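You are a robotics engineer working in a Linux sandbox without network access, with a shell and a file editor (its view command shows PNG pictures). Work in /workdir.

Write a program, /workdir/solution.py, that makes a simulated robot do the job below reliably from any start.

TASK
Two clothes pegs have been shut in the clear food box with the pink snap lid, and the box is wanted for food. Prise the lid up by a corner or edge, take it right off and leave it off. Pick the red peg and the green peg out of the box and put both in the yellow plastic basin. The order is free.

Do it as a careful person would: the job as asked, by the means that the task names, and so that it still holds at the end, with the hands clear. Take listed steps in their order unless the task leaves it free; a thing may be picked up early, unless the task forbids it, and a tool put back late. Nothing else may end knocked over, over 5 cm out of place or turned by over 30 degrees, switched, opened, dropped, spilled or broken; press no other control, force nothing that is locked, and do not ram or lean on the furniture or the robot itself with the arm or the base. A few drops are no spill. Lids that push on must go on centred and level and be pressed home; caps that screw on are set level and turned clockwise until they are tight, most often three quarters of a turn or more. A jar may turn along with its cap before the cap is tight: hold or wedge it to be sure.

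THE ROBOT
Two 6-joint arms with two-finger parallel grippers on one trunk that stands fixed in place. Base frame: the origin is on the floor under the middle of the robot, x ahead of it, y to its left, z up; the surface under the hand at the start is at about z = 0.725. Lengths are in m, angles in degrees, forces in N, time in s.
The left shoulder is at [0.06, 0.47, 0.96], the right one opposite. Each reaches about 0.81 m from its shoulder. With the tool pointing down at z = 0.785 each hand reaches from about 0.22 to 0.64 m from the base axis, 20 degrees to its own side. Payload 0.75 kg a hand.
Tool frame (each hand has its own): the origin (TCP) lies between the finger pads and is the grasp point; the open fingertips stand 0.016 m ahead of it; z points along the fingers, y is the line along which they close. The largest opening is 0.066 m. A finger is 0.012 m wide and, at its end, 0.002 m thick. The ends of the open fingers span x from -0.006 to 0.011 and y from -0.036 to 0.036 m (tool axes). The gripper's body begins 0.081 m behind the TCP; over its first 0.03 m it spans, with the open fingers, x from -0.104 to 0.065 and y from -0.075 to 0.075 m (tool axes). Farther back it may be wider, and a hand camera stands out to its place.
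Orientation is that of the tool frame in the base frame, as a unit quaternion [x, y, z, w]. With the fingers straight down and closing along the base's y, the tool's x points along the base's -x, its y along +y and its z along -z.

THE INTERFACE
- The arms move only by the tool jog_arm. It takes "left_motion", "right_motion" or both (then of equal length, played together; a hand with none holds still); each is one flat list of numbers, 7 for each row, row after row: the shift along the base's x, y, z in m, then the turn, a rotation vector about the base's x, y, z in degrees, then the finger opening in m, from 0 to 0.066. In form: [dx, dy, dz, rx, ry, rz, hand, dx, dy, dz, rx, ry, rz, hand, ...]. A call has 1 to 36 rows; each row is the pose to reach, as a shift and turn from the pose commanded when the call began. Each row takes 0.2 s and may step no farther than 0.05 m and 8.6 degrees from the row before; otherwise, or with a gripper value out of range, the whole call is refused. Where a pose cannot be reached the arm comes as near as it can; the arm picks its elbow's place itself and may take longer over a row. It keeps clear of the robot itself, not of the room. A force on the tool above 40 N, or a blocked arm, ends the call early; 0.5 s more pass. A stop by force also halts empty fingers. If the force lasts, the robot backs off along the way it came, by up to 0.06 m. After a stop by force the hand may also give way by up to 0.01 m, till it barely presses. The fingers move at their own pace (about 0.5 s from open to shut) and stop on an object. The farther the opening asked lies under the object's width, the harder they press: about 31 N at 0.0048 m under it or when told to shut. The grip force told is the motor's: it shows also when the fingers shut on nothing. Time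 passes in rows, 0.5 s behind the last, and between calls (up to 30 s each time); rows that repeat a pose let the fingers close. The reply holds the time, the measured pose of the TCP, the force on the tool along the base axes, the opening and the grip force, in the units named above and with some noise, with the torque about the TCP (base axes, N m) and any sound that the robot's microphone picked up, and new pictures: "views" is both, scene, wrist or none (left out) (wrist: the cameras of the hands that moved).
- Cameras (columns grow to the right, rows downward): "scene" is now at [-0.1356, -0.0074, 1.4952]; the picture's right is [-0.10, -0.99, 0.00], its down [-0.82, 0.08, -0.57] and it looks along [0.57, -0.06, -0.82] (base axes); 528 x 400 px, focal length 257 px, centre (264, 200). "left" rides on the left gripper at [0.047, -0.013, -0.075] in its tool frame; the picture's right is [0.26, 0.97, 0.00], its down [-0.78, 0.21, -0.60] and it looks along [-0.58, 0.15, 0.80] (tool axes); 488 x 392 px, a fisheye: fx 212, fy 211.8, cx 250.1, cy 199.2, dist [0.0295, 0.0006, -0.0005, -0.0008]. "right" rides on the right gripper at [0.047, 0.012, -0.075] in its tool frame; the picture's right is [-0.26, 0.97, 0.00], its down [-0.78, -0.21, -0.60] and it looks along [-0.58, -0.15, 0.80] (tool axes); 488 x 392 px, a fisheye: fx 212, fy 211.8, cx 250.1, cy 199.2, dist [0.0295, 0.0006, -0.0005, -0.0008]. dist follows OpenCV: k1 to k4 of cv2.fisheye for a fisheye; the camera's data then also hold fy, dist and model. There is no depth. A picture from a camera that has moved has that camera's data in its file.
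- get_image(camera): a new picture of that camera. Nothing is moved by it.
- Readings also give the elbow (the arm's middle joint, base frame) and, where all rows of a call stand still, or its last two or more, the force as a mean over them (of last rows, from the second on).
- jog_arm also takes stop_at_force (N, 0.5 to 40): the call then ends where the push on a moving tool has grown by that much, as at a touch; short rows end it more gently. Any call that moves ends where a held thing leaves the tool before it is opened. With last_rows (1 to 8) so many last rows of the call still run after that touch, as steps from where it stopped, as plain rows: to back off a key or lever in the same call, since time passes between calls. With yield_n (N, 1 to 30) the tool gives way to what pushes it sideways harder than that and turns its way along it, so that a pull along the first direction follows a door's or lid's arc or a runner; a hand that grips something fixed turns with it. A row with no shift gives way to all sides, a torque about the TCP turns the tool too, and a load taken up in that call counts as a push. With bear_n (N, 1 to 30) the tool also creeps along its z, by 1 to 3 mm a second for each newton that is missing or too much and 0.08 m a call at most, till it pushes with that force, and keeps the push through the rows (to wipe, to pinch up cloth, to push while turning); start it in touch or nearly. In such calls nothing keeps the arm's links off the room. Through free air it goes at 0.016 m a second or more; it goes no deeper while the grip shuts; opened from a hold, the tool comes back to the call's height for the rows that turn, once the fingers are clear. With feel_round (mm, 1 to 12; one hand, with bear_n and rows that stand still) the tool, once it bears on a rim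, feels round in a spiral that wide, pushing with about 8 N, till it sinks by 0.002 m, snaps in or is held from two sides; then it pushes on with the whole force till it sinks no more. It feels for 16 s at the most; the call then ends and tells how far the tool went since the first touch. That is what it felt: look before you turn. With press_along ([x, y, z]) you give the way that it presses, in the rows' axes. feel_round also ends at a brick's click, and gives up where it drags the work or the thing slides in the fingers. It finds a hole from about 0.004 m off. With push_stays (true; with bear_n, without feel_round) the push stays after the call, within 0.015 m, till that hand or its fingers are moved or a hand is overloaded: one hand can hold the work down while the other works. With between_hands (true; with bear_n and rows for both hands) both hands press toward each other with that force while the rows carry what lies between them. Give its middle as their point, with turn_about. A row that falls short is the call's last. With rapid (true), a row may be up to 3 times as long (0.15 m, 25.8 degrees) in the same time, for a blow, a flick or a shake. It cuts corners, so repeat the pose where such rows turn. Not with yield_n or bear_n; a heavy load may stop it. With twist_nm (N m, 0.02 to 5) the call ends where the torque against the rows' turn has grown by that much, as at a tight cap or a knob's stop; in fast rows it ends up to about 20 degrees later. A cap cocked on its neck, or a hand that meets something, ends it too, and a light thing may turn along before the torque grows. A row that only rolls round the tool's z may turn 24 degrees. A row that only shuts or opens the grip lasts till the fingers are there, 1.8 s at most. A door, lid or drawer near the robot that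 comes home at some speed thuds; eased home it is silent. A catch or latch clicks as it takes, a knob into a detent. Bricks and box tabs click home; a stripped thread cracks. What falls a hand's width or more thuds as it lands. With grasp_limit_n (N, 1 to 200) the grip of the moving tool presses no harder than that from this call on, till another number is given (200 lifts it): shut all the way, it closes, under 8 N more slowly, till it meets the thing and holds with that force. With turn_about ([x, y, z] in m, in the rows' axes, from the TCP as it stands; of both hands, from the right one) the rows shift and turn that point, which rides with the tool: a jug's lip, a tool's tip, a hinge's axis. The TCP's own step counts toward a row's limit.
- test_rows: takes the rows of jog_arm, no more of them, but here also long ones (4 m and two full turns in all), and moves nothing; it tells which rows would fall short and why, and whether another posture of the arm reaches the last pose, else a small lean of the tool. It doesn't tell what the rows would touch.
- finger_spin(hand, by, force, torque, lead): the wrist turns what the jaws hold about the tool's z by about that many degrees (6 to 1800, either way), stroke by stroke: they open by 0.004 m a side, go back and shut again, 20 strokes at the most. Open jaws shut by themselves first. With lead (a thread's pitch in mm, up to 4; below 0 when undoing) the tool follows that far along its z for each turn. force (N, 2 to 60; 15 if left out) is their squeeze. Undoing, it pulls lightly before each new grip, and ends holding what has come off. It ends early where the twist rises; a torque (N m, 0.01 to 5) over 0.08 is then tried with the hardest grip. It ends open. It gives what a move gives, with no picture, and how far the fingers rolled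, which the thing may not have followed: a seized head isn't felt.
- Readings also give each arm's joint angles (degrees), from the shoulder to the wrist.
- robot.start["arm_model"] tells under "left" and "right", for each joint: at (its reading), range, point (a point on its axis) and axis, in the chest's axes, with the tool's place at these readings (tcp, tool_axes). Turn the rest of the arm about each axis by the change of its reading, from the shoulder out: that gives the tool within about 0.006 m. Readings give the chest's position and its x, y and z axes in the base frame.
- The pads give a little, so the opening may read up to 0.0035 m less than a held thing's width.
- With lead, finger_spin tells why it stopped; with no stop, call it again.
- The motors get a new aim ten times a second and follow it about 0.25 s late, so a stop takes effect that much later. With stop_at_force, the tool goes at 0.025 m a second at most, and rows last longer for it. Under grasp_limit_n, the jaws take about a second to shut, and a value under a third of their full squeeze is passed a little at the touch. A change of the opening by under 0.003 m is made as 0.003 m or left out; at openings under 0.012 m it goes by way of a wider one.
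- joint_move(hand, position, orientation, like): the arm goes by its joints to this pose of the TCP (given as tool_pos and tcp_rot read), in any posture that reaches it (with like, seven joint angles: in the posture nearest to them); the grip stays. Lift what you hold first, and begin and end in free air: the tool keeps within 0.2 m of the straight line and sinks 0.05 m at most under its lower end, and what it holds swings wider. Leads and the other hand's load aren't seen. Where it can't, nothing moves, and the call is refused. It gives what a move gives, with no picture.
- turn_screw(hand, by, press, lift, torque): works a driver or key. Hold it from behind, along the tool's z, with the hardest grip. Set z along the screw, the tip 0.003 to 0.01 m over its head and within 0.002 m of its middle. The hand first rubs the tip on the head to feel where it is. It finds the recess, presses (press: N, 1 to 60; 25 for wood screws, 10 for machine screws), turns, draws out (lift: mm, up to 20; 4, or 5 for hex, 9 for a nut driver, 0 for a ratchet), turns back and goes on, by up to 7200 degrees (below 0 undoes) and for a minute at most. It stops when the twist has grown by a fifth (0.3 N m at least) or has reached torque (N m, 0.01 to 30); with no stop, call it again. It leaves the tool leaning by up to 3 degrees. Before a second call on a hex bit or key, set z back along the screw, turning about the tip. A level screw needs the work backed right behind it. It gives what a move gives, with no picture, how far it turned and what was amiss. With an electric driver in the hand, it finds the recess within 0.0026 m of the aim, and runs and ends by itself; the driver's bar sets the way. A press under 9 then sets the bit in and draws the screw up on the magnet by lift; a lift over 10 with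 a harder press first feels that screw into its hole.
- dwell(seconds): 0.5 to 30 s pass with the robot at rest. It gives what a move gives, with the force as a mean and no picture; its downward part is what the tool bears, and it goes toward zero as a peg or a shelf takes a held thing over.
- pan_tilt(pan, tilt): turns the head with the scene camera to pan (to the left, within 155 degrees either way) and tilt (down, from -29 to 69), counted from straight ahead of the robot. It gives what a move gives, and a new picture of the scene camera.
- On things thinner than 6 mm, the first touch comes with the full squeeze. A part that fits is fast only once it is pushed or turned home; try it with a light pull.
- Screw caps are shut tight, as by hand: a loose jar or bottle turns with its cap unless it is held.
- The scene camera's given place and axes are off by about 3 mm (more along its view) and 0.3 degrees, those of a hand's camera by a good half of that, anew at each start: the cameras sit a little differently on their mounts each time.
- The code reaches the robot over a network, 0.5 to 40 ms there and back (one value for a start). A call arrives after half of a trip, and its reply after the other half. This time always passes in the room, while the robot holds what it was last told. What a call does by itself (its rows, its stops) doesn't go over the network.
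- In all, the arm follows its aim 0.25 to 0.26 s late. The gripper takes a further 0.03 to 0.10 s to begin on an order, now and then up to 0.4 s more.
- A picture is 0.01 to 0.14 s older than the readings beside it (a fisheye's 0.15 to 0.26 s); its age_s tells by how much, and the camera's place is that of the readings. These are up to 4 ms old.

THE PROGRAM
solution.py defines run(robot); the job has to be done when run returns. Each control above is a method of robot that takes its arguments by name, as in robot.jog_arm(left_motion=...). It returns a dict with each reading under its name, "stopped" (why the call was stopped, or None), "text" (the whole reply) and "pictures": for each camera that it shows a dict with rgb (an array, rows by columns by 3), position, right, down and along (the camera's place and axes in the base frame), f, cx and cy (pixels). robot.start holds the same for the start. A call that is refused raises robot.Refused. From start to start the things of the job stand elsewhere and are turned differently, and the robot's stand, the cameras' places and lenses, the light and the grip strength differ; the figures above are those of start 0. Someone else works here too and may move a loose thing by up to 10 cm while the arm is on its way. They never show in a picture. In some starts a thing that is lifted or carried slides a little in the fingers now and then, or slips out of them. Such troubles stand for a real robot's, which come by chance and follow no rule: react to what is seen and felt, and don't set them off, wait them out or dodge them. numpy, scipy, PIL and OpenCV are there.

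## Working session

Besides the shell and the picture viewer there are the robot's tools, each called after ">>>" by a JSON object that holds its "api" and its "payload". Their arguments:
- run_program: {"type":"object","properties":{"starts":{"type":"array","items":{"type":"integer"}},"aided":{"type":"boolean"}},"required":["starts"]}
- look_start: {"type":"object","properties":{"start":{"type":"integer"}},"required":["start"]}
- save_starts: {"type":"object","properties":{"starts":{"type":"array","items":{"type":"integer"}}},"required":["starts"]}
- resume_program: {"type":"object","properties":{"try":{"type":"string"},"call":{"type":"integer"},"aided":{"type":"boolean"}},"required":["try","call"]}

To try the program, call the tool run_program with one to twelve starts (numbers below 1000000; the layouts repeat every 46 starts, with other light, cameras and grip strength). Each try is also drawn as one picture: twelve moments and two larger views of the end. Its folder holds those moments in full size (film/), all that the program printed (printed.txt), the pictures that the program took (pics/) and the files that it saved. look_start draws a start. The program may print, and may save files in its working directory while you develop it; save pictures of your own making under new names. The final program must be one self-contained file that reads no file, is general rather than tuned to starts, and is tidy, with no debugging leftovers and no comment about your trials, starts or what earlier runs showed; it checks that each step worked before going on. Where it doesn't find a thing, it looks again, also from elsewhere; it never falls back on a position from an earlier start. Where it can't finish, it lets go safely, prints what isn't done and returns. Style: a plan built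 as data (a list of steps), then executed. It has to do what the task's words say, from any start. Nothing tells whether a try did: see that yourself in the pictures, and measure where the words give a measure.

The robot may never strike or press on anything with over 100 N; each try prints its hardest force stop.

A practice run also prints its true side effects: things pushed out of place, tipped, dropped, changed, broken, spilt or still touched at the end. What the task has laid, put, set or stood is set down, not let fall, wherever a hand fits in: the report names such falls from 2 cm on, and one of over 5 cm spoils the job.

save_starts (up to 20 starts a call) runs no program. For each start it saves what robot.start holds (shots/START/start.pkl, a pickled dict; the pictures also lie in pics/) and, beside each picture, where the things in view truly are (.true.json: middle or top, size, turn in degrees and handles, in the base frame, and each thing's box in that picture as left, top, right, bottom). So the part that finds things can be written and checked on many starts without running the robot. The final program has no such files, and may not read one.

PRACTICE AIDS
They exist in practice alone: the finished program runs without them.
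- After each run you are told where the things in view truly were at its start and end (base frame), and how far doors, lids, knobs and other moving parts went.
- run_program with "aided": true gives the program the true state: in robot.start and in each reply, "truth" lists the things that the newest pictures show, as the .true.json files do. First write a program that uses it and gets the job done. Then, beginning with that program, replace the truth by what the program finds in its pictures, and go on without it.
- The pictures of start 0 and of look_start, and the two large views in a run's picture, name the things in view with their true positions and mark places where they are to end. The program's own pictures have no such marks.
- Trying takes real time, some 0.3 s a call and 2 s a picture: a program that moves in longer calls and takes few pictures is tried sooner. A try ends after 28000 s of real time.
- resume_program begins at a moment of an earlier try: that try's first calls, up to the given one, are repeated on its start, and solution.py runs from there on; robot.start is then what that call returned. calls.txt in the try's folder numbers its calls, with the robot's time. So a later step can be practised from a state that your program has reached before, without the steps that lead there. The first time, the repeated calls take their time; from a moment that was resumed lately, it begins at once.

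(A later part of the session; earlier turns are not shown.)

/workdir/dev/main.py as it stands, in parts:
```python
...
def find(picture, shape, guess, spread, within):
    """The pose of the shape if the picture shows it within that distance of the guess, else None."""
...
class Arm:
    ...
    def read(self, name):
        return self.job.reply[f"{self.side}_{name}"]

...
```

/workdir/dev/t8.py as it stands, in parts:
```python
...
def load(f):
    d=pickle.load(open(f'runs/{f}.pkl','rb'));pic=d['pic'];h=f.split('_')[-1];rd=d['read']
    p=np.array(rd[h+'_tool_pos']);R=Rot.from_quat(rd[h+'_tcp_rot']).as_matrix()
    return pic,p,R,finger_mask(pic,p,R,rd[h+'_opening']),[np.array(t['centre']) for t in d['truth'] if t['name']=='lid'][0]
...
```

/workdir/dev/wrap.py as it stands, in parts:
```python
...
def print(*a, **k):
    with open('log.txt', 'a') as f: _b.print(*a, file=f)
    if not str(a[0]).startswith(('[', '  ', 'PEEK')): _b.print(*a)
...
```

```bash
cd /workdir && wc -l runs/067_start17/log.txt && cut -c1-210 runs/067_start17/log.txt | sed -n 1,110p
```

```text
208 runs/067_start17/log.txt
[1.9] swing<travel l JM -> [318, 569, 967] F [12, 4, 2] 0.0661 q [-21, -12, 118, 0, 76, -21]  
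[2.8] travel<park l [-2, 1, 10] -> [315, 570, 977] F [12, 3, 2] 0.0661 q   
[5.2] swing<travel r JM -> [318, -569, 967] F [13, -5, 4] 0.0661 q [-21, -12, 118, 0, 76, -21]  
[6.1] travel<park r [-2, -1, 10] -> [315, -571, 978] F [13, -4, 5] 0.0661 q   
  PIC #1 scene box [539, 150, 789] 90 0 | basin [482, -103, 751] -72 0
   FIND #1 basin ([469, -105, 780], [-0.9, -6.6, 1.4], 'moved', [-31, -105, 4]) 0.2
   FIND #1 lid ([529, 143, 818], [0.3, -0.8, 0.4], 'moved', [29, 143, 2]) 0.1
[11.5] swing<travel l JM -> [516, 284, 934] F [-10, -1, 5] 0.0661 q [3, 18, 124, -69, -56, -22]  
[12.7] travel<begin l [4, 1, -42] -> [518, 285, 894] F [-11, 0, 6] 0.0084 q   
[15.7] swing<travel r JM -> [492, 39, 928] F [-15, -13, 4] 0.0661 q [42, 36, 78, 64, 26, 157]  
[16.6] travel<begin r [0, 2, -25] -> [496, 43, 910] F [4, 2, 6] 0.0661 q   
[17.6] look<see_lid r [0, 0, 0] -> [496, 43, 909] F [4, 2, 4] 0.0661 q   
  PIC #2 right box [539, 150, 789] 90 0 | basin [482, -103, 751] -72 0 | lid [539, 150, 816] 90 0 | peg [740, 344, 730] 90 0
   FIND #2 lid ([537, 148, 816], [0.0, -0.0, -0.6], 'moved', [8, 5, -2]) 0.1
[19.1] prise_lid<test r [29, 27, -58] -> [519, 66, 845] F [-14, -14, 7] 0.0661 q   
[20.2] prise_lid<test r [3, 2, 4] -> [524, 69, 848] F [-14, -14, 7] 0.0661 q   
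[21.2] look<see_lid r [0, 0, 0] -> [524, 69, 849] F [-12, -12, 6] 0.0661 q   
  PIC #3 right box [539, 150, 789] 90 0 | basin [482, -103, 751] -72 0 | lid [539, 150, 816] 90 0 | peg [740, 344, 730] 90 0
   FIND #3 lid ([537, 149, 816], [-0.1, 0.2, -0.7], 'moved', [0, 1, 0]) 0.0
[22.8] prise_lid<test r [-2, 15, -38] -> [521, 84, 810] F [-13, -13, 9] 0.0661 q   
[23.9] prise_lid<test r [1, 12, 1] -> [524, 95, 810] F [-16, -16, 8] 0.0661 q   
[24.9] look<see_lid l [0, 0, 0] -> [521, 286, 894] F [-4, -1, 5] 0.0084 q   
  PIC #4 left box [539, 150, 789] 90 0 | peg [530, 144, 769] 90 0 | basin [482, -103, 751] -72 0 | peg [555, 164, 769] 90 0 | lid [539, 150, 816] 90 0 | peg [740, 344, 730] 90 0
   FIND #4 lid ([537, 145, 830], [-4.5, 3.8, 1.1], 'moved', [8, 2, 12]) 0.1
[26.5] prise_lid<test l [19, -27, -27] -> [538, 261, 865] F [-10, 2, 6] 0.0084 q   
[27.4] prise_lid<test l [2, 0, 2] -> [540, 259, 867] F [-10, 1, 7] 0.0084 q   
[28.4] look<see_lid l [0, 0, 0] -> [540, 259, 867] F [-10, 2, 6] 0.0084 q   
  PIC #5 left box [539, 150, 789] 90 0 | peg [530, 144, 769] 90 0 | basin [482, -103, 751] -72 0 | peg [555, 164, 769] 90 0 | lid [539, 150, 816] 90 0 | peg [740, 344, 730] 90 0
   FIND #5 lid ([538, 147, 830], [-4.4, 4.1, 0.9], 'moved', [1, 2, -1]) 0.0
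[30.4] prise_lid<test l [-1, -20, -65] -> [538, 241, 804] F [-9, 2, 8] 0.0084 q   
[31.3] prise_lid<test l [3, 2, -1] -> [541, 240, 804] F [-9, 1, 8] 0.0084 q   
[32.5] prise_lid<test l [-1, -20, 2] -> [544, 227, 805] F [-10, 6, 8] 0.0084 q   
[33.4] prise_lid<test l [0, -5, 14] -> [544, 226, 804] F [8, 4, -11] 0.0087 q   
[34.3] prise_lid<test l [-3, -2, 0] -> [541, 224, 803] F [10, 4, -12] 0.0087 q   
[35.9] jog_both<_jb2 l [-1, 3, -8] -> [539, 222, 802] F [4, 1, -2] 0.0084 q   
[35.9] jog_both<_jb2 r [4, -1, 9] -> [530, 92, 810] F [-5, -5, 2] 0.0661 q   
[37.5] jog_both<_jb2 l [-3, -6, 1] -> [539, 222, 802] F [2, 6, -4] 0.0087 q   
[37.5] jog_both<_jb2 r [-9, 9, 5] -> [530, 92, 811] F [-6, -12, 2] 0.0661 q   
[39.1] jog_both<_jb2 l [-5, -9, 0] -> [541, 223, 803] F [1, 14, -2] 0.009 q   
[39.1] jog_both<_jb2 r [-13, 12, 5] -> [529, 94, 811] F [5, -11, -1] 0.0661 q   
[40.6] jog_both<_jb2 l [-5, -10, 1] -> [541, 222, 803] F [-2, 21, 0] 0.009 q   
[40.6] jog_both<_jb2 r [-12, 10, 5] -> [529, 93, 810] F [0, -20, 0] 0.0661 q   
[42.2] jog_both<_jb2 l [-4, -9, 2] -> [541, 222, 804] F [-7, 26, 2] 0.009 q   
[42.2] jog_both<_jb2 r [0, 0, 0] -> [529, 93, 810] F [0, -19, -1] 0.0661 q   
[43.7] jog_both<_jb2 l [-3, -5, 1] -> [541, 221, 804] F [-2, 28, -1] 0.009 q   
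[43.7] jog_both<_jb2 r [0, 0, 0] -> [529, 93, 810] F [1, -20, 0] 0.0661 q   
  CLAMP 26 [[-2.0, 28.0, -1.0], [1.0, -20.0, -0.0]]
[45.4] grip<_g l [0, 0, 0] -> [540, 221, 803] F [0, 30, 0] 0.0215 q  pop 
[46.9] grip<_g l [0, 0, 0] -> [541, 221, 804] F [0, 28, 0] 0.027 q   
[48.5] jog_both<_jb2 l [20, 36, 4] -> [539, 222, 803] F [10, 2, -10] 0.0287 q   
[48.5] jog_both<_jb2 r [30, -29, -24] -> [531, 92, 811] F [5, 0, 2] 0.0661 q   
[50.0] slide<prise_lid l [1, 32, 0] -> [536, 246, 804] F [10, -2, -13] 0.0284 q   
[51.0] slide<prise_lid l [-2, 7, -17] -> [538, 252, 804] F [4, -1, 4] 0.0284 q   
[52.1] slide<prise_lid r [5, -16, 19] -> [525, 80, 804] F [16, 16, -12] 0.0661 q   
[53.0] slide<prise_lid r [1, 1, 6] -> [526, 81, 811] F [18, 15, -12] 0.0661 q   
[54.6] prise_lid<test r [-16, -41, 26] -> [513, 43, 841] F [14, 14, -10] 0.0661 q   
[56.1] travel<park l [-1, 0, 153] -> [539, 253, 941] F [10, 0, -8] 0.0284 q   
[59.4] swing<travel l JM -> [314, 569, 963] F [2, 0, -8] 0.0284 q [-21, -12, 119, 0, 75, -21]  
[60.3] travel<park l [2, 1, 15] -> [318, 570, 978] F [2, 0, -9] 0.0284 q   
[61.7] travel<park r [-13, -15, 98] -> [503, 31, 942] F [12, 12, -5] 0.0661 q   
[64.7] swing<travel r JM -> [319, -570, 967] F [14, -4, 1] 0.0661 q [-21, -12, 118, 0, 75, -21]  
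[65.6] travel<park r [-3, 0, 10] -> [316, -569, 977] F [13, -3, 4] 0.0661 q   
  PIC #6 scene box [539, 147, 789] 94 0 | peg [531, 141, 769] 93 0 | basin [482, -103, 751] -72 0 | peg [554, 163, 769] 93 0
   FIND #6 basin ([469, -105, 780], [-0.9, -6.4, 1.4], 'moved', [-31, -105, 4]) 0.1
   FIND #6 lid ([530, 139, 819], [1.3, -2.0, 4.3], 'moved', [30, 139, 3]) 0.1
[68.7] swing<travel l JM -> [515, 152, 922] F [-17, 11, -2] 0.0284 q [35, 35, 62, 0, 72, 34]  
[69.6] travel<press l [0, -2, -39] -> [518, 147, 890] F [2, 0, 5] 0.0 q   
[70.5] look<see_lid l [0, 0, 0] -> [518, 147, 888] F [1, 0, 4] 0.0 q   
  PIC #7 left box [539, 147, 789] 94 0 | basin [482, -103, 751] -72 0 | lid [538, 145, 820] 95 2 | peg [740, 344, 730] 90 0
   FIND #7 lid ([539, 147, 818], [-0.3, -0.8, 10.6], 'moved', [9, 7, -1]) 0.1
[71.8] press<test l [21, 3, -49] -> [533, 151, 835] F [-17, 11, 1] 0.0 q   
[72.7] press<test l [3, -2, 3] -> [537, 148, 837] F [-15, 9, 0] 0.0 q   
[74.3] press<test l [1, -1, -36] -> [545, 144, 823] F [3, -2, 21] 0.0 q   
[75.4] press<test l [-5, 3, -17] -> [546, 144, 822] F [-7, 6, 26] 0.0 q  snap 
[76.5] press<test l [-8, 4, 70] -> [526, 156, 832] F [16, -10, -4] 0.0 q   
[77.8] press<test l [6, -4, 34] -> [530, 153, 864] F [1, 0, -8] 0.0 q   
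[78.7] press<test l [0, 0, 0] -> [531, 152, 867] F [13, -10, -4] 0.0 q   
[79.8] travel<park l [2, -1, 67] -> [535, 148, 930] F [1, -1, -8] 0.0 q   
[81.8] swing<travel l JM -> [319, 569, 967] F [12, 4, 0] 0.0 q [-21, -12, 118, 0, 75, -21]  
[82.8] travel<park l [-3, 1, 10] -> [316, 571, 977] F [12, 4, 1] 0.0 q   
  PIC #8 scene box [531, 152, 789] 94 0 | basin [482, -103, 751] -72 0
   FIND #8 basin ([469, -105, 780], [-0.8, -6.5, 0.9], 'moved', [-31, -105, 4]) 0.1
   FIND #8 lid ([521, 145, 818], [0.3, -0.8, 5.3], 'moved', [21, 145, 2]) 0.1
0 n6 s[-3,-3,-1,-1,-1,-1] R20 z-1 F26 y2t1+0 22:y3t1+4 27:y3t0+4 ok [530,139]4
[87.3] swing<travel l JM -> [498, 288, 936] F [-7, 1, 6] 0.0 q [4, 14, 131, -59, -54, -29]  
[88.4] travel<begin l [2, -3, -44] -> [497, 285, 891] F [-9, 3, 7] 0.0081 q   
[91.4] swing<travel r JM -> [466, 11, 928] F [-12, -12, 4] 0.0661 q [44, 29, 89, 58, 20, 155]  
[92.5] travel<begin r [28, 35, -23] -> [497, 44, 905] F [-15, -13, 3] 0.0661 q   
[93.5] look<see_lid r [0, 0, 0] -> [497, 45, 905] F [-11, -11, 4] 0.0661 q   
  PIC #9 right box [531, 152, 789] 94 0 | basin [482, -103, 751] -72 0 | lid [531, 152, 816] 95 0 | peg [740, 344, 730] 90 0
   FIND #9 lid ([529, 151, 818], [0.3, -0.2, 4.0], 'moved', [8, 6, 0]) 0.1
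[94.8] prise_lid<test r [24, 30, -59] -> [519, 76, 843] F [-15, -14, 7] 0.0661 q   
[95.7] look<see_lid r [0, 0, 0] -> [519, 77, 844] F [-14, -15, 7] 0.0661 q   
  PIC #10 right box [531, 152, 789] 94 0 | basin [482, -103, 751] -72 0 | lid [531, 152, 816] 95 0 | peg [740, 344, 730] 90 0
   FIND #10 lid ([529, 151, 818], [0.2, 0.0, 4.2], 'moved', [0, 0, -1]) 0.1
[97.4] prise_lid<test r [-2, 13, -39] -> [518, 87, 806] F [-12, -13, 10] 0.0661 q   
[98.3] prise_lid<test r [4, 4, 27] -> [518, 88, 806] F [-3, -3, -6] 0.0661 q   
[99.4] prise_lid<test r [-5, 10, -22] -> [516, 102, 810] F [-16, -15, 8] 0.0661 q   
[100.4] look<see_lid l [0, 0, 0] -> [498, 284, 891] F [-3, 1, 5] 0.0081 q   
  PIC #11 left box [531, 152, 789] 94 0 | peg [523, 146, 769] 93 0 | basin [482, -103, 751] -72 0 | peg [546, 167, 769] 93 0 | lid [531, 152, 816] 95 0 | peg [740, 344, 730] 90 0
   FIND #11 lid ([530, 148, 830], [-4.6, 3.7, 5.8], 'moved', [9, 3, 11]) 0.0
[102.0] prise_lid<test l [25, -21, -25] -> [523, 264, 866] F [-9, 2, 8] 0.0081 q   
[102.9] look<see_lid l [0, 0, 0] -> [524, 264, 866] F [-8, 1, 7] 0.0081 q   
  PIC #12 left box [531, 152, 789] 94 0 | peg [523, 146, 769] 93 0 | basin [482, -103, 751] -72 0 | peg [546, 167, 769] 93 0 | lid [531, 152, 816] 95 0 | peg [740, 344, 730] 90 0
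   FIND #12 lid ([533, 147, 830], [-4.6, 3.9, 5.6], 'moved', [3, -1, 0]) 0.0
[104.9] prise_lid<test l [4, -22, -64] -> [525, 241, 803] F [-7, 2, 10] 0.0081 q   
[106.1] prise_lid<test l [3, -20, 1] -> [532, 229, 804] F [-9, 9, 8] 0.0081 q   
[107.0] prise_lid<test l [-2, -6, 14] -> [531, 226, 804] F [8, 7, -12] 0.0081 q   
[107.9] prise_lid<test l [-2, -3, 1] -> [529, 224, 804] F [9, 6, -13] 0.0081 q   
[109.4] jog_both<_jb2 l [-1, 4, -9] -> [528, 222, 804] F [4, 3, -2] 0.0081 q   
```

```bash
cd /workdir && cut -c1-200 runs/067_start17/log.txt | sed -n 110,208p | grep -v "swing<\|travel<park"
```

```text
[109.4] jog_both<_jb2 l [-1, 4, -9] -> [528, 222, 804] F [4, 3, -2] 0.0081 q   
[109.4] jog_both<_jb2 r [6, -3, 9] -> [527, 95, 812] F [3, -1, 0] 0.0661 q   
[111.0] jog_both<_jb2 l [0, -3, 2] -> [527, 220, 804] F [-1, 6, -3] 0.0078 q   
[111.0] jog_both<_jb2 r [-7, 8, 5] -> [527, 94, 810] F [-6, -12, 0] 0.0661 q   
[112.5] jog_both<_jb2 l [-4, -8, 1] -> [529, 222, 803] F [0, 13, -1] 0.0081 q   
[112.5] jog_both<_jb2 r [-17, 14, 3] -> [527, 95, 811] F [1, -16, 2] 0.0661 q   
[114.1] jog_both<_jb2 l [-4, -8, 2] -> [529, 222, 804] F [-5, 20, 0] 0.0081 q   
[114.1] jog_both<_jb2 r [-15, 12, 6] -> [526, 96, 811] F [-11, -31, 4] 0.0661 q   
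[115.7] jog_both<_jb2 l [-4, -10, 3] -> [529, 222, 804] F [-6, 27, -2] 0.0081 q   
[115.7] jog_both<_jb2 r [0, 0, 0] -> [527, 96, 812] F [-7, -30, 4] 0.0661 q   
[117.2] jog_both<_jb2 l [-1, -3, 1] -> [530, 221, 805] F [-7, 28, -1] 0.0078 q   
[117.2] jog_both<_jb2 r [0, 0, 0] -> [528, 95, 812] F [-6, -29, 4] 0.0661 q   
[118.8] jog_both<_jb2 l [-1, -2, 1] -> [530, 221, 805] F [-4, 30, -3] 0.0078 q   
[118.8] jog_both<_jb2 r [0, 0, 0] -> [529, 95, 812] F [-4, -28, 3] 0.0661 q   
  CLAMP 26 [[-4.0, 30.0, -3.0], [-4.0, -28.0, 3.0]]
[120.3] grip<_g l [0, 0, 0] -> [529, 219, 805] F [-4, 29, -1] 0.0212 q  pop 
[121.9] grip<_g l [0, 0, 0] -> [529, 218, 806] F [-7, 28, 2] 0.0275 q   
[123.4] jog_both<_jb2 l [15, 32, 0] -> [527, 219, 805] F [4, 3, -7] 0.029 q   
[123.4] jog_both<_jb2 r [32, -31, -24] -> [530, 93, 811] F [7, -1, 2] 0.0661 q   
[125.0] slide<prise_lid l [-3, 30, 0] -> [520, 240, 804] F [9, -4, -13] 0.029 q   
[126.1] slide<prise_lid l [4, 9, 1] -> [524, 248, 805] F [9, -3, -12] 0.029 q   
[127.2] slide<prise_lid r [3, -14, 20] -> [516, 89, 807] F [16, 16, -12] 0.0661 q   
[128.2] slide<prise_lid r [4, -2, 3] -> [520, 86, 808] F [9, 9, -9] 0.0661 q  snap 
[129.7] prise_lid<test r [-17, -37, 29] -> [504, 51, 842] F [15, 15, -10] 0.0661 q   
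  PIC #13 scene box [530, 151, 789] 97 0 | peg [524, 147, 769] 94 0 | basin [482, -103, 751] -72 0 | peg [544, 169, 769] 94 0
   FIND #13 basin ([469, -105, 780], [-0.9, -6.5, 0.7], 'moved', [-31, -105, 4]) 0.1
   FIND #13 lid ([521, 145, 819], [0.3, -1.0, 7.9], 'moved', [21, 145, 3]) 0.0
  PIC #14 scene box [530, 151, 789] 97 0 | peg [524, 147, 769] 94 0 | basin [482, -103, 751] -72 0 | peg [544, 169, 769] 94 0
   FIND #14 basin ([469, -105, 780], [-0.9, -6.5, 1.0], 'moved', [-31, -105, 4]) 0.1
   FIND #14 lid ([521, 145, 819], [0.3, -0.9, 7.8], 'moved', [21, 145, 3]) 0.1
1 n7 s[-4,-6,-4,-3,-3,-4,-4] R33 z+2 F26 y7t1+1 21:y8t1+3 28:y9t1+4 SNAP@slider the lid did not pop
[147.6] travel<begin l [3, -3, -43] -> [492, 284, 893] F [-8, 2, 6] 0.0081 q   
[151.5] travel<begin r [16, 19, -23] -> [497, 44, 905] F [-13, -13, 2] 0.0661 q   
[152.5] look<see_lid r [0, 0, 0] -> [498, 45, 904] F [-14, -14, 2] 0.0661 q   
  PIC #15 right box [530, 151, 789] 97 0 | peg [524, 147, 769] 94 0 | basin [482, -103, 751] -72 0 | peg [544, 169, 769] 94 0 | lid [530, 151, 817] 97 0 | peg [740, 344, 730] 90 0
   FIND #15 lid ([528, 150, 819], [0.2, -0.2, 6.9], 'moved', [8, 5, 1]) 0.1
[153.7] prise_lid<test r [25, 30, -58] -> [522, 72, 847] F [-16, -15, 5] 0.0661 q   
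[154.6] look<see_lid r [0, 0, 0] -> [523, 74, 847] F [-15, -16, 6] 0.0661 q   
  PIC #16 right box [530, 151, 789] 97 0 | peg [524, 147, 769] 94 0 | basin [482, -103, 751] -72 0 | peg [544, 169, 769] 94 0 | lid [530, 151, 817] 97 0 | peg [740, 344, 730] 90 0
   FIND #16 lid ([528, 151, 819], [0.1, 0.0, 7.0], 'moved', [0, 1, -1]) 0.0
[156.2] prise_lid<test r [-1, 16, -37] -> [522, 87, 809] F [-14, -15, 8] 0.0661 q   
[157.4] prise_lid<test r [-2, 12, -1] -> [522, 99, 808] F [-18, -17, 7] 0.0661 q   
[158.3] look<see_lid l [0, 0, 0] -> [493, 283, 893] F [-3, 0, 5] 0.0081 q   
  PIC #17 left box [530, 151, 789] 97 0 | peg [524, 147, 769] 94 0 | basin [482, -103, 751] -72 0 | peg [544, 169, 769] 94 0 | lid [530, 151, 817] 97 0 | peg [740, 344, 730] 90 0
   FIND #17 lid ([529, 148, 831], [-4.5, 3.4, 8.9], 'moved', [9, 3, 12]) 0.0
[159.9] prise_lid<test l [23, -22, -25] -> [515, 262, 868] F [-9, 3, 6] 0.0081 q   
[160.8] prise_lid<test l [3, 2, 0] -> [517, 261, 868] F [-9, 0, 7] 0.0081 q   
[161.8] look<see_lid l [0, 0, 0] -> [517, 261, 868] F [-9, 1, 6] 0.0081 q   
  PIC #18 left box [530, 151, 789] 97 0 | peg [524, 147, 769] 94 0 | basin [482, -103, 751] -72 0 | peg [544, 169, 769] 94 0 | lid [530, 151, 817] 97 0 | peg [740, 344, 730] 90 0
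   FIND #18 lid ([533, 146, 830], [-4.7, 3.6, 8.8], 'moved', [3, -2, -1]) 0.0
[163.8] prise_lid<test l [5, -24, -66] -> [522, 240, 803] F [-7, 2, 8] 0.0081 q   
[164.9] prise_lid<test l [3, -19, 2] -> [528, 227, 805] F [-9, 8, 9] 0.0084 q   
[165.8] prise_lid<test l [1, -6, 16] -> [527, 224, 804] F [-5, 7, -8] 0.0081 q   
[166.8] prise_lid<test l [-5, -2, -1] -> [526, 223, 803] F [4, 5, -12] 0.0084 q   
[168.3] jog_both<_jb2 l [-3, 1, -10] -> [524, 222, 802] F [6, 4, -6] 0.0081 q   
[168.3] jog_both<_jb2 r [2, 0, 7] -> [528, 95, 807] F [-3, -7, 4] 0.0661 q   
[169.9] jog_both<_jb2 l [-1, -3, 0] -> [524, 221, 802] F [3, 7, -3] 0.0078 q   
[169.9] jog_both<_jb2 r [-6, 7, 7] -> [528, 95, 807] F [-7, -15, 2] 0.0661 q   
[171.4] jog_both<_jb2 l [-3, -7, 2] -> [525, 222, 802] F [-1, 13, -3] 0.0081 q   
[171.4] jog_both<_jb2 r [-13, 11, 4] -> [529, 96, 809] F [1, -12, -1] 0.0661 q   
[173.0] jog_both<_jb2 l [-4, -9, 2] -> [524, 221, 802] F [-1, 21, -2] 0.0081 q   
[173.0] jog_both<_jb2 r [-17, 14, 4] -> [529, 95, 807] F [12, -12, -2] 0.0661 q   
[174.5] jog_both<_jb2 l [-2, -4, 1] -> [525, 221, 803] F [-8, 23, 0] 0.0081 q   
[174.5] jog_both<_jb2 r [0, 0, 0] -> [529, 95, 807] F [11, -14, -1] 0.0661 q   
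[176.1] jog_both<_jb2 l [-2, -4, 1] -> [524, 220, 802] F [-6, 25, -2] 0.0081 q   
[176.1] jog_both<_jb2 r [0, 0, 0] -> [530, 94, 807] F [8, -19, -1] 0.0661 q   
  CLAMP 25 [[-6.0, 25.0, -2.0], [8.0, -19.0, -1.0]]
[177.7] grip<_g l [0, 0, 0] -> [523, 218, 802] F [-5, 25, 0] 0.0209 q   
[179.2] grip<_g l [0, 0, 0] -> [523, 217, 802] F [-4, 22, -1] 0.0304 q   
[180.7] grip<_g l [0, 0, 0] -> [522, 216, 802] F [-5, 23, 0] 0.0426 q   
[182.3] grip<_g l [0, 0, 0] -> [522, 215, 802] F [-2, 21, -1] 0.0505 q   
[183.8] jog_both<_jb2 l [14, 27, 4] -> [522, 217, 803] F [6, -1, -12] 0.0505 q   
[183.8] jog_both<_jb2 r [35, -32, -22] -> [534, 92, 809] F [-8, -14, 8] 0.0661 q   
[185.3] slide<prise_lid l [-4, 30, 0] -> [517, 241, 806] F [8, -3, -12] 0.0505 q   
[186.3] slide<prise_lid l [1, 5, -3] -> [518, 246, 804] F [7, -2, -13] 0.0505 q   
[187.4] slide<prise_lid r [7, -15, 18] -> [524, 88, 806] F [17, 16, -9] 0.0661 q   
[188.9] prise_lid<test r [-16, -37, 29] -> [509, 51, 834] F [15, 14, -10] 0.0661 q   
  PIC #19 scene box [533, 149, 789] 98 0 | peg [528, 146, 769] 95 0 | basin [482, -103, 751] -72 0 | peg [545, 168, 769] 93 0
   FIND #19 basin ([469, -104, 780], [-0.9, -6.5, 1.2], 'moved', [-31, -104, 4]) 0.1
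   FIND #19 lid ([522, 143, 819], [0.0, -1.4, 9.3], 'moved', [22, 143, 3]) 0.1
  PIC #20 scene box [533, 149, 789] 98 0 | peg [528, 146, 769] 95 0 | basin [482, -103, 751] -72 0 | peg [545, 168, 769] 93 0
   FIND #20 basin ([469, -105, 780], [-0.9, -6.5, 0.8], 'moved', [-31, -105, 4]) 0.1
   FIND #20 lid ([522, 143, 819], [0.1, -1.3, 9.7], 'moved', [22, 143, 3]) 0.0
2 n6 s[-3,-2,-3,-3,-3,-4] R20 z-1 F25 y10t0+2 21x 30x 43x 50x the lid did not pop
Done: the lid is off and both pegs are in the basin.
```

```bash
cd /workdir && cut -c1-170 runs/067_start36/log.txt | grep -v "swing<\|travel<park" | sed -n 1,125p
```

```text
  PIC #1 scene box [400, 336, 789] 90 0 | basin [483, -14, 751] -139 0 | lid [400, 336, 816] 90 0 | peg [601, 530, 730] 90 0
   FIND #1 basin ([474, -19, 779], [-0.3, -6.8, -0.4], 'moved', [-26, -19, 3]) 0.1
   FIND #1 lid ([397, 330, 817], [0.9, -1.2, 0.3], 'moved', [-103, 330, 1]) 0.0
[11.1] travel<begin l [20, -8, -60] -> [481, 329, 870] F [-22, 8, 0] 0.0359 q   
[12.0] look<see_lid l [0, 0, 0] -> [481, 329, 870] F [-22, 7, 2] 0.0359 q   
  PIC #2 left box [400, 336, 789] 90 0 | basin [483, -14, 751] -139 0 | lid [400, 336, 816] 90 0 | peg [601, 530, 730] 90 0
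   FIND #2 lid ([400, 334, 814], [-2.8, -0.2, 0.2], 'moved', [3, 4, -3]) 0.1
[14.1] shift_box<bring_in_reach l [-6, 7, -89] -> [477, 335, 784] F [4, -1, 5] 0.0359 q   
[17.5] shift_box<bring_in_reach l [-59, -4, 13] -> [414, 334, 781] F [20, -4, -7] 0.0359 q   
[18.5] shift_box<bring_in_reach l [4, -1, 4] -> [414, 332, 782] F [1, 0, -8] 0.0359 q   
[19.5] slide<shift_box l [9, 3, -14] -> [428, 331, 784] F [-18, 3, 3] 0.0359 q   
[20.6] shift_box<bring_in_reach l [29, 3, 41] -> [457, 335, 824] F [-20, 4, 2] 0.0359 q   
  PIC #3 scene box [356, 337, 789] 89 0 | basin [483, -14, 751] -139 0 | lid [356, 337, 816] 89 0 | peg [601, 530, 730] 90 0
   FIND #3 basin ([475, -19, 779], [-0.2, -6.9, -0.2], 'moved', [-25, -19, 3]) 0.1
   FIND #3 lid ([353, 331, 817], [0.9, -1.1, -0.2], 'moved', [-147, 331, 1]) 0.0
[30.0] travel<begin l [0, -1, -66] -> [352, 439, 869] F [1, 1, 6] 0.0359 q   
[30.9] look<see_lid l [0, 0, 0] -> [351, 439, 869] F [2, 2, 6] 0.0359 q   
  PIC #4 left box [356, 337, 789] 89 0 | basin [483, -14, 751] -139 0 | lid [356, 337, 816] 89 0 | peg [601, 530, 730] 90 0
   FIND #4 lid ([364, 338, 818], [-2.0, -0.4, 0.4], 'moved', [10, 7, 1]) 0.1
[33.0] shift_box<bring_in_reach l [15, 1, -84] -> [363, 437, 784] F [-8, -3, 6] 0.0359 q   
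[37.0] shift_box<bring_in_reach l [1, -81, 11] -> [365, 358, 787] F [12, 2, -10] 0.0359 q   
[37.9] slide<shift_box l [0, 17, -9] -> [366, 372, 785] F [-9, -3, 4] 0.0359 q   
[39.1] shift_box<bring_in_reach l [3, 31, 50] -> [366, 403, 825] F [0, -1, -10] 0.0359 q   
  PIC #5 scene box [355, 278, 789] 88 0 | basin [483, -14, 751] -139 0 | lid [355, 278, 816] 88 0 | peg [601, 530, 730] 90 0
   FIND #5 basin ([475, -19, 779], [-0.3, -6.8, 0.1], 'moved', [-25, -19, 3]) 0.1
   FIND #5 lid ([351, 272, 818], [1.0, -1.0, -0.6], 'moved', [-149, 272, 2]) 0.0
[49.8] travel<begin l [-2, -1, -46] -> [342, 412, 896] F [2, 2, 6] 0.0081 q   
[53.1] travel<begin r [0, 1, -20] -> [327, 170, 912] F [2, 2, 6] 0.066 q   
[54.0] look<see_lid r [0, 0, 0] -> [327, 170, 911] F [0, 0, 5] 0.066 q   
  PIC #6 right box [355, 278, 789] 88 0 | basin [483, -14, 751] -139 0 | lid [355, 278, 816] 88 0 | peg [601, 530, 730] 90 0
   FIND #6 lid ([350, 280, 814], [0.3, -1.6, 0.7], 'moved', [-2, 8, -4]) 0.1
[55.5] prise_lid<test r [24, 30, -58] -> [348, 199, 847] F [-13, -21, 4] 0.066 q   
[56.5] look<see_lid r [0, 0, 0] -> [349, 200, 847] F [-14, -21, 4] 0.066 q   
  PIC #7 right box [355, 278, 789] 88 0 | basin [483, -14, 751] -139 0 | lid [355, 278, 816] 88 0 | peg [601, 530, 730] 90 0
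   FIND #7 lid ([349, 280, 813], [0.1, -1.5, 0.7], 'moved', [-1, -1, -1]) 0.1
[58.1] prise_lid<test r [-3, 16, -35] -> [349, 213, 813] F [-14, -24, 7] 0.066 q   
[59.3] prise_lid<test r [0, 13, 0] -> [349, 226, 811] F [-16, -26, 6] 0.066 q   
[60.2] look<see_lid l [0, 0, 0] -> [341, 412, 894] F [0, 0, 4] 0.0081 q   
  PIC #8 left box [355, 280, 789] 88 0 | peg [346, 274, 769] 88 0 | basin [483, -14, 751] -139 0 | peg [371, 293, 769] 88 0 | lid [355, 280, 816] 88 0 | peg [601, 530, 73
   FIND #8 lid ([371, 288, 821], [-0.5, -1.2, 0.4], 'moved', [20, 15, 3]) 0.1
[61.9] prise_lid<test l [34, -11, -27] -> [374, 402, 867] F [-7, -2, 8] 0.0081 q   
[62.9] prise_lid<test l [-4, -3, -2] -> [375, 401, 866] F [3, 3, 6] 0.0081 q   
[63.8] prise_lid<test l [0, 1, 7] -> [373, 400, 867] F [6, 1, -14] 0.0081 q   
[64.8] look<see_lid l [0, 0, 0] -> [372, 400, 867] F [8, 2, -14] 0.0081 q   
  PIC #9 left box [355, 280, 789] 88 0 | peg [346, 275, 769] 88 0 | basin [483, -14, 751] -139 0 | peg [371, 294, 769] 88 0 | lid [355, 280, 816] 88 0 | peg [601, 530, 73
   FIND #9 lid ([372, 284, 819], [-0.3, -0.8, 0.5], 'moved', [1, -3, -3]) 0.0
[66.8] prise_lid<test l [3, -21, -76] -> [372, 379, 796] F [-4, 1, 9] 0.0081 q   
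[67.8] prise_lid<test l [8, 3, 10] -> [378, 381, 799] F [-4, 0, -8] 0.0081 q   
[68.9] prise_lid<test l [-5, -21, 0] -> [379, 367, 799] F [5, 9, -13] 0.0081 q   
[69.9] prise_lid<test l [-2, -5, 0] -> [380, 366, 800] F [4, 14, -13] 0.0075 q   
[70.8] prise_lid<test l [-7, -5, -9] -> [378, 364, 799] F [3, 13, 6] 0.0075 q   
[72.4] jog_both<_jb2 l [3, 4, 2] -> [374, 361, 799] F [0, 4, 5] 0.0075 q   
[72.4] jog_both<_jb2 r [8, -2, 7] -> [360, 220, 809] F [2, -1, 3] 0.066 q   
[74.0] jog_both<_jb2 l [0, 1, 0] -> [375, 363, 799] F [1, 8, 0] 0.0078 q   
[74.0] jog_both<_jb2 r [-12, 7, 10] -> [355, 222, 808] F [2, -8, -1] 0.066 q   
[75.5] jog_both<_jb2 l [-2, -3, 0] -> [376, 365, 799] F [2, 12, 1] 0.0073 q   
[75.5] jog_both<_jb2 r [-11, 6, 6] -> [347, 225, 807] F [-13, -36, 2] 0.066 q   
[77.1] jog_both<_jb2 l [-4, -8, 0] -> [378, 366, 799] F [-1, 20, 4] 0.007 q   
[77.1] jog_both<_jb2 r [-6, 3, 4] -> [345, 226, 808] F [5, -10, 0] 0.066 q   
[78.7] jog_both<_jb2 l [-3, -4, -1] -> [379, 365, 800] F [4, 29, 4] 0.007 q   
[78.7] jog_both<_jb2 r [0, 0, 0] -> [345, 226, 807] F [-7, -31, 1] 0.066 q   
  CLAMP 28 [[4.0, 29.0, 4.0], [-7.0, -31.0, 1.0]]
[80.3] grip<_g l [0, 0, 0] -> [380, 366, 801] F [1, 31, 5] 0.0198 q  pop 
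[81.9] grip<_g l [0, 0, 0] -> [381, 366, 803] F [2, 29, 8] 0.0257 q   
[83.5] jog_both<_jb2 l [5, 9, -1] -> [378, 364, 803] F [0, 12, 10] 0.0273 q   
[83.5] jog_both<_jb2 r [22, -14, -26] -> [353, 222, 807] F [-2, -12, 6] 0.066 q   
[85.0] slide<prise_lid l [7, 34, 9] -> [370, 383, 803] F [-6, -4, -7] 0.0286 q   
[86.2] slide<prise_lid l [3, 8, -8] -> [376, 393, 800] F [-4, -2, 9] 0.0286 q   
[87.3] slide<prise_lid r [5, -14, 20] -> [347, 211, 801] F [17, 27, -11] 0.066 q   
[88.2] slide<prise_lid r [0, 0, 7] -> [348, 210, 805] F [10, 17, -11] 0.066 q   
[89.8] prise_lid<test r [1, -40, 30] -> [349, 173, 842] F [14, 21, -9] 0.066 q   
  PIC #10 scene box [350, 280, 789] 92 0 | peg [341, 274, 769] 91 0 | basin [483, -14, 751] -139 0 | peg [365, 294, 769] 91 0 | lid [350, 280, 817] 91 0 | peg [601, 530, 
   FIND #10 basin ([475, -19, 779], [-0.2, -6.4, -0.4], 'moved', [-25, -19, 3]) 0.1
   FIND #10 lid ([348, 274, 818], [1.1, -1.2, 2.3], 'moved', [-152, 274, 2]) 0.0
[105.2] travel<press l [0, -2, -44] -> [336, 282, 887] F [2, 1, 8] 0.0 q   
[106.2] look<see_lid l [0, 0, 0] -> [336, 282, 886] F [0, 0, 6] 0.0 q   
  PIC #11 left box [350, 280, 789] 92 0 | basin [483, -14, 751] -139 0 | lid [350, 280, 817] 91 0 | peg [601, 530, 730] 90 0
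   FIND #11 lid ([350, 280, 815], [-1.4, 1.0, 1.9], 'moved', [3, 6, -2]) 0.0
[107.5] press<test l [11, 2, -52] -> [346, 283, 835] F [1, -2, 8] 0.0 q   
[109.3] press<test l [4, -3, -32] -> [359, 275, 823] F [-2, 1, 4] 0.001 q  snap stopped in row 5 (left hand): the force on the tool passed its limit at 44 N (the readings
[110.4] press<test l [-12, 8, 57] -> [344, 285, 870] F [1, 1, -10] 0.0 q   
[111.5] press<test l [-5, 1, -13] -> [341, 285, 870] F [-7, 6, 0] 0.0 q   
[112.4] press<test l [-3, 3, -8] -> [339, 286, 864] F [-2, 1, 3] 0.0 q   
  PIC #12 scene box [362, 272, 789] 91 0 | basin [483, -14, 751] -139 0 | lid [362, 272, 816] 90 0 | peg [601, 530, 730] 90 0
   FIND #12 basin ([474, -19, 779], [-0.2, -6.5, -0.8], 'moved', [-26, -19, 3]) 0.1
   FIND #12 lid ([358, 266, 818], [1.1, -1.0, 1.3], 'moved', [-142, 266, 2]) 0.0
0 n5 s[-10,-5,5,8,9] R38 z-2 F28 y-5t1+1 20:y-4t0+3 26:y-4t0+5 ok [348,274]2
[123.1] travel<begin l [2, 1, -45] -> [346, 406, 895] F [-2, -3, 7] 0.0081 q   
[126.8] travel<begin r [-2, 2, -34] -> [324, 170, 901] F [1, 4, 5] 0.066 q   
[127.8] look<see_lid r [0, 0, 0] -> [324, 170, 901] F [0, 2, 5] 0.066 q   
  PIC #13 right box [362, 272, 789] 91 0 | basin [483, -14, 751] -139 0 | lid [362, 272, 816] 90 0 | peg [601, 530, 730] 90 0
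   FIND #13 lid ([370, 267, 812], [-1.1, -2.3, 0.6], 'moved', [12, 2, -5]) 0.0
[129.2] prise_lid<test r [34, 25, -59] -> [354, 192, 835] F [-7, -21, 5] 0.066 q   
[130.1] look<see_lid r [0, 0, 0] -> [355, 192, 835] F [-7, -21, 6] 0.066 q   
  PIC #14 right box [362, 272, 789] 91 0 | basin [483, -14, 751] -139 0 | lid [362, 272, 816] 90 0 | peg [601, 530, 730] 90 0
   FIND #14 lid ([368, 269, 811], [-1.5, -2.1, 0.5], 'moved', [-2, 2, -2]) 0.0
[131.8] prise_lid<test r [-2, 18, -36] -> [355, 211, 808] F [-5, -22, 10] 0.066 q   
[132.7] prise_lid<test r [-1, -2, -8] -> [355, 211, 807] F [-2, -14, 12] 0.066 q   
[133.9] prise_lid<test r [-1, 12, -3] -> [356, 224, 807] F [-5, -24, 13] 0.066 q   
[134.8] prise_lid<test r [-2, -3, -8] -> [356, 224, 807] F [4, 8, 11] 0.066 q   
[135.8] look<see_lid l [0, 0, 0] -> [347, 407, 894] F [-2, -1, 6] 0.0081 q   
  PIC #15 left box [362, 274, 789] 91 0 | basin [483, -14, 751] -139 0 | peg [377, 288, 769] 91 0 | lid [362, 274, 816] 90 0 | peg [601, 530, 730] 90 0
   FIND #15 lid ([378, 282, 820], [-0.2, -1.5, 2.8], 'moved', [20, 17, 3]) 0.1
[137.4] prise_lid<test l [28, -13, -28] -> [373, 394, 867] F [-6, -1, 9] 0.0081 q   
[138.4] look<see_lid l [0, 0, 0] -> [374, 394, 867] F [-7, -1, 8] 0.0081 q   
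  PIC #16 left box [362, 274, 789] 91 0 | peg [353, 268, 769] 90 0 | basin [483, -14, 751] -139 0 | peg [377, 289, 769] 91 0 | lid [361, 274, 816] 90 0 | peg [601, 530, 7
   FIND #16 lid ([379, 279, 818], [-0.3, -1.1, 2.6], 'moved', [1, -4, -2]) 0.0
[140.4] prise_lid<test l [7, -19, -69] -> [381, 376, 798] F [-3, 0, 10] 0.0081 q   
[141.7] prise_lid<test l [-3, -20, 1] -> [385, 363, 798] F [3, 11, 1] 0.0081 q   
[142.7] prise_lid<test l [-4, -6, 1] -> [386, 363, 798] F [5, 17, 0] 0.0081 q   
[143.8] prise_lid<test l [-4, -5, 1] -> [386, 362, 798] F [8, 22, -1] 0.0081 q   
[145.4] jog_both<_jb2 l [5, 8, 2] -> [380, 357, 799] F [0, 7, 1] 0.0078 q   
[145.4] jog_both<_jb2 r [16, 1, 35] -> [365, 219, 807] F [2, 9, 1] 0.066 q   
[147.0] jog_both<_jb2 l [0, 3, 0] -> [380, 358, 799] F [0, 3, -2] 0.0078 q   
[147.0] jog_both<_jb2 r [-16, 9, 12] -> [363, 219, 808] F [6, 5, -4] 0.066 q   
[148.2] jog_both<_jb2 l [-2, -1, -1] -> [381, 360, 799] F [3, 11, 0] 0.0078 q    (row 3: the arm would meet the robot's body; short by 0.005 m and 0.0 degrees)
[148.2] jog_both<_jb2 r [-22, 10, 7] -> [356, 222, 808] F [4, -14, -2] 0.066 q    (row 3: the arm would meet the robot's body; short by 0.005 m and 0.0 degrees)
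[148.9] jog_both<_jb2 l [-2, -4, 0] -> [381, 360, 799] F [2, 11, 1] 0.0078 q    (row 1: the arm would meet the robot's body; short by 0.006 m and 1.0 degrees)
[148.9] jog_both<_jb2 r [-16, 7, 7] -> [355, 222, 808] F [2, -12, -1] 0.066 q    (row 1: the arm would meet the robot's body; short by 0.006 m and 1.0 degrees)
[150.5] jog_both<_jb2 l [-6, -10, -1] -> [382, 360, 800] F [3, 22, 3] 0.0078 q   
[150.5] jog_both<_jb2 r [0, 0, 0] -> [354, 222, 807] F [6, 4, -3] 0.066 q   
[152.1] jog_both<_jb2 l [-3, -4, 0] -> [382, 359, 799] F [1, 28, 0] 0.0078 q   
[152.1] jog_both<_jb2 r [0, 0, 0] -> [354, 221, 807] F [4, 2, -3] 0.066 q   
  CLAMP 25 [[1.0, 28.0, 0.0], [4.0, 2.0, -3.0]]
[154.7] grip<_g l [0, 0, 0] -> [388, 369, 798] F [-2, 1, 2] 0.0218 q    (row 1: the arm can't take that pose from this posture; short by 0.0 m and 7.0 degrees)
```

```bash
cd /workdir && ls runs/067_start17 | head -30; cat runs/067_start17/printed.txt | tail -5; python3 - <<'E'
import pickle,glob
for f in sorted(glob.glob('runs/067_start17/p*.pkl')):
    d=pickle.load(open(f,'rb'))
    for t in d['truth'] or []:
        if t['name'] in('lid',): print(f[-7:],d['name'],{k:v for k,v in t.items() if k not in('box','name')})
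E
grep -n "snap\|pop" runs/067_start17/calls.txt | head; tail -5 runs/067_start17/calls.txt | cut -c1-200
```

```text
calls.txt
film
film.png
finds.pkl
log.txt
p01.pkl
p02.pkl
p03.pkl
p04.pkl
p05.pkl
p06.pkl
p07.pkl
p08.pkl
p09.pkl
p10.pkl
p11.pkl
p12.pkl
p13.pkl
p14.pkl
p15.pkl
p16.pkl
p17.pkl
p18.pkl
p19.pkl
p20.pkl
pics
printed.txt
solution.py
0 n6 s[-3,-3,-1,-1,-1,-1] R20 z-1 F26 y2t1+0 22:y3t1+4 27:y3t0+4 ok [530,139]4
1 n7 s[-4,-6,-4,-3,-3,-4,-4] R33 z+2 F26 y7t1+1 21:y8t1+3 28:y9t1+4 SNAP@slider the lid did not pop
2 n6 s[-3,-2,-3,-3,-3,-4] R20 z-1 F25 y10t0+2 21x 30x 43x 50x the lid did not pop
Done: the lid is off and both pegs are in the basin.
p02.pkl right {'centre': [0.539, 0.15, 0.816], 'size': [0.163, 0.116, 0.01], 'yaw': 90.0, 'tilt': 0, 'foot_top_z': [0.811, 0.821]}
p03.pkl right {'centre': [0.539, 0.15, 0.816], 'size': [0.163, 0.116, 0.01], 'yaw': 90.0, 'tilt': 0, 'foot_top_z': [0.811, 0.821]}
p04.pkl left {'centre': [0.539, 0.15, 0.816], 'size': [0.163, 0.116, 0.01], 'yaw': 90.0, 'tilt': 0, 'foot_top_z': [0.811, 0.821]}
p05.pkl left {'centre': [0.539, 0.15, 0.816], 'size': [0.163, 0.116, 0.01], 'yaw': 90.0, 'tilt': 0, 'foot_top_z': [0.811, 0.821]}
p07.pkl left {'centre': [0.538, 0.145, 0.82], 'size': [0.163, 0.116, 0.01], 'yaw': 95.0, 'tilt': 2, 'foot_top_z': [0.811, 0.828]}
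p09.pkl right {'centre': [0.531, 0.152, 0.816], 'size': [0.163, 0.116, 0.01], 'yaw': 95.0, 'tilt': 0, 'foot_top_z': [0.811, 0.821]}
p10.pkl right {'centre': [0.531, 0.152, 0.816], 'size': [0.163, 0.116, 0.01], 'yaw': 95.0, 'tilt': 0, 'foot_top_z': [0.811, 0.821]}
p11.pkl left {'centre': [0.531, 0.152, 0.816], 'size': [0.163, 0.116, 0.01], 'yaw': 95.0, 'tilt': 0, 'foot_top_z': [0.811, 0.821]}
p12.pkl left {'centre': [0.531, 0.152, 0.816], 'size': [0.163, 0.116, 0.01], 'yaw': 95.0, 'tilt': 0, 'foot_top_z': [0.811, 0.821]}
p15.pkl right {'centre': [0.53, 0.151, 0.817], 'size': [0.163, 0.116, 0.01], 'yaw': 97.0, 'tilt': 0, 'foot_top_z': [0.813, 0.822]}
p16.pkl right {'centre': [0.53, 0.151, 0.817], 'size': [0.163, 0.116, 0.01], 'yaw': 97.0, 'tilt': 0, 'foot_top_z': [0.813, 0.822]}
p17.pkl left {'centre': [0.53, 0.151, 0.817], 'size': [0.163, 0.116, 0.01], 'yaw': 97.0, 'tilt': 0, 'foot_top_z': [0.813, 0.822]}
p18.pkl left {'centre': [0.53, 0.151, 0.817], 'size': [0.163, 0.116, 0.01], 'yaw': 97.0, 'tilt': 0, 'foot_top_z': [0.813, 0.822]}
155 196.1 s jog_arm
156 199.1 s joint_move
157 200.0 s jog_arm
158 201.0 s pan_tilt
159 202.2 s pan_tilt
```

```bash
cd /workdir && python3 - <<'E'
import glob,re
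for f in sorted(glob.glob('runs/*/log.txt')):
    L=open(f).read().splitlines()
    for i,l in enumerate(L):
        if l.startswith('[') and 'snap' in l and 'press' not in l:
            nxt=None
            for m in L[i+1:i+60]:
                g=re.search(r'lid \[(\d+), (-?\d+), (\d+)\] (-?\d+) (\d+)',m)
                if g and ('PIC' in m or 'PEEK' in m): nxt=g.groups(); break
            np_=next((m[:60] for m in L[i+1:i+90] if m.startswith('[') and ' pop' in m),None)
            print(f[5:-8],l[:42],l[l.find(' q')+2:][:30].strip(),nxt,'| next pop:',np_ and np_[:30])
E
```

```text
048_start28 [39.8] prise_lid<<module> r [-28, -29, 40] snap ('449', '236', '817', '91', '0') | next pop: None
049_start100 [56.9] jog_both<prise_lid l [3, 5, 1] -> [ snap None | next pop: None
049_start100 [56.9] jog_both<prise_lid r [4, -4, -7] -> snap None | next pop: None
049_start126 [59.9] prise_lid<<module> r [-29, -29, 38] snap None | next pop: None
055_start119 [46.7] grip<test l [0, 0, 0] -> [404, 262, snap None | next pop: None
056_start119 [44.6] grip<test l [0, 0, 0] -> [402, 262, snap None | next pop: None
061_start8 [110.3] jog_both<prise_lid l [16, 20, 4] - snap ('400', '259', '816', '94', '0') | next pop: None
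061_start8 [110.3] jog_both<prise_lid r [40, -24, -15 snap ('400', '259', '816', '94', '0') | next pop: None
067_start17 [128.2] slide<prise_lid r [4, -2, 3] -> [5 snap ('530', '151', '817', '97', '0') | next pop: None
```

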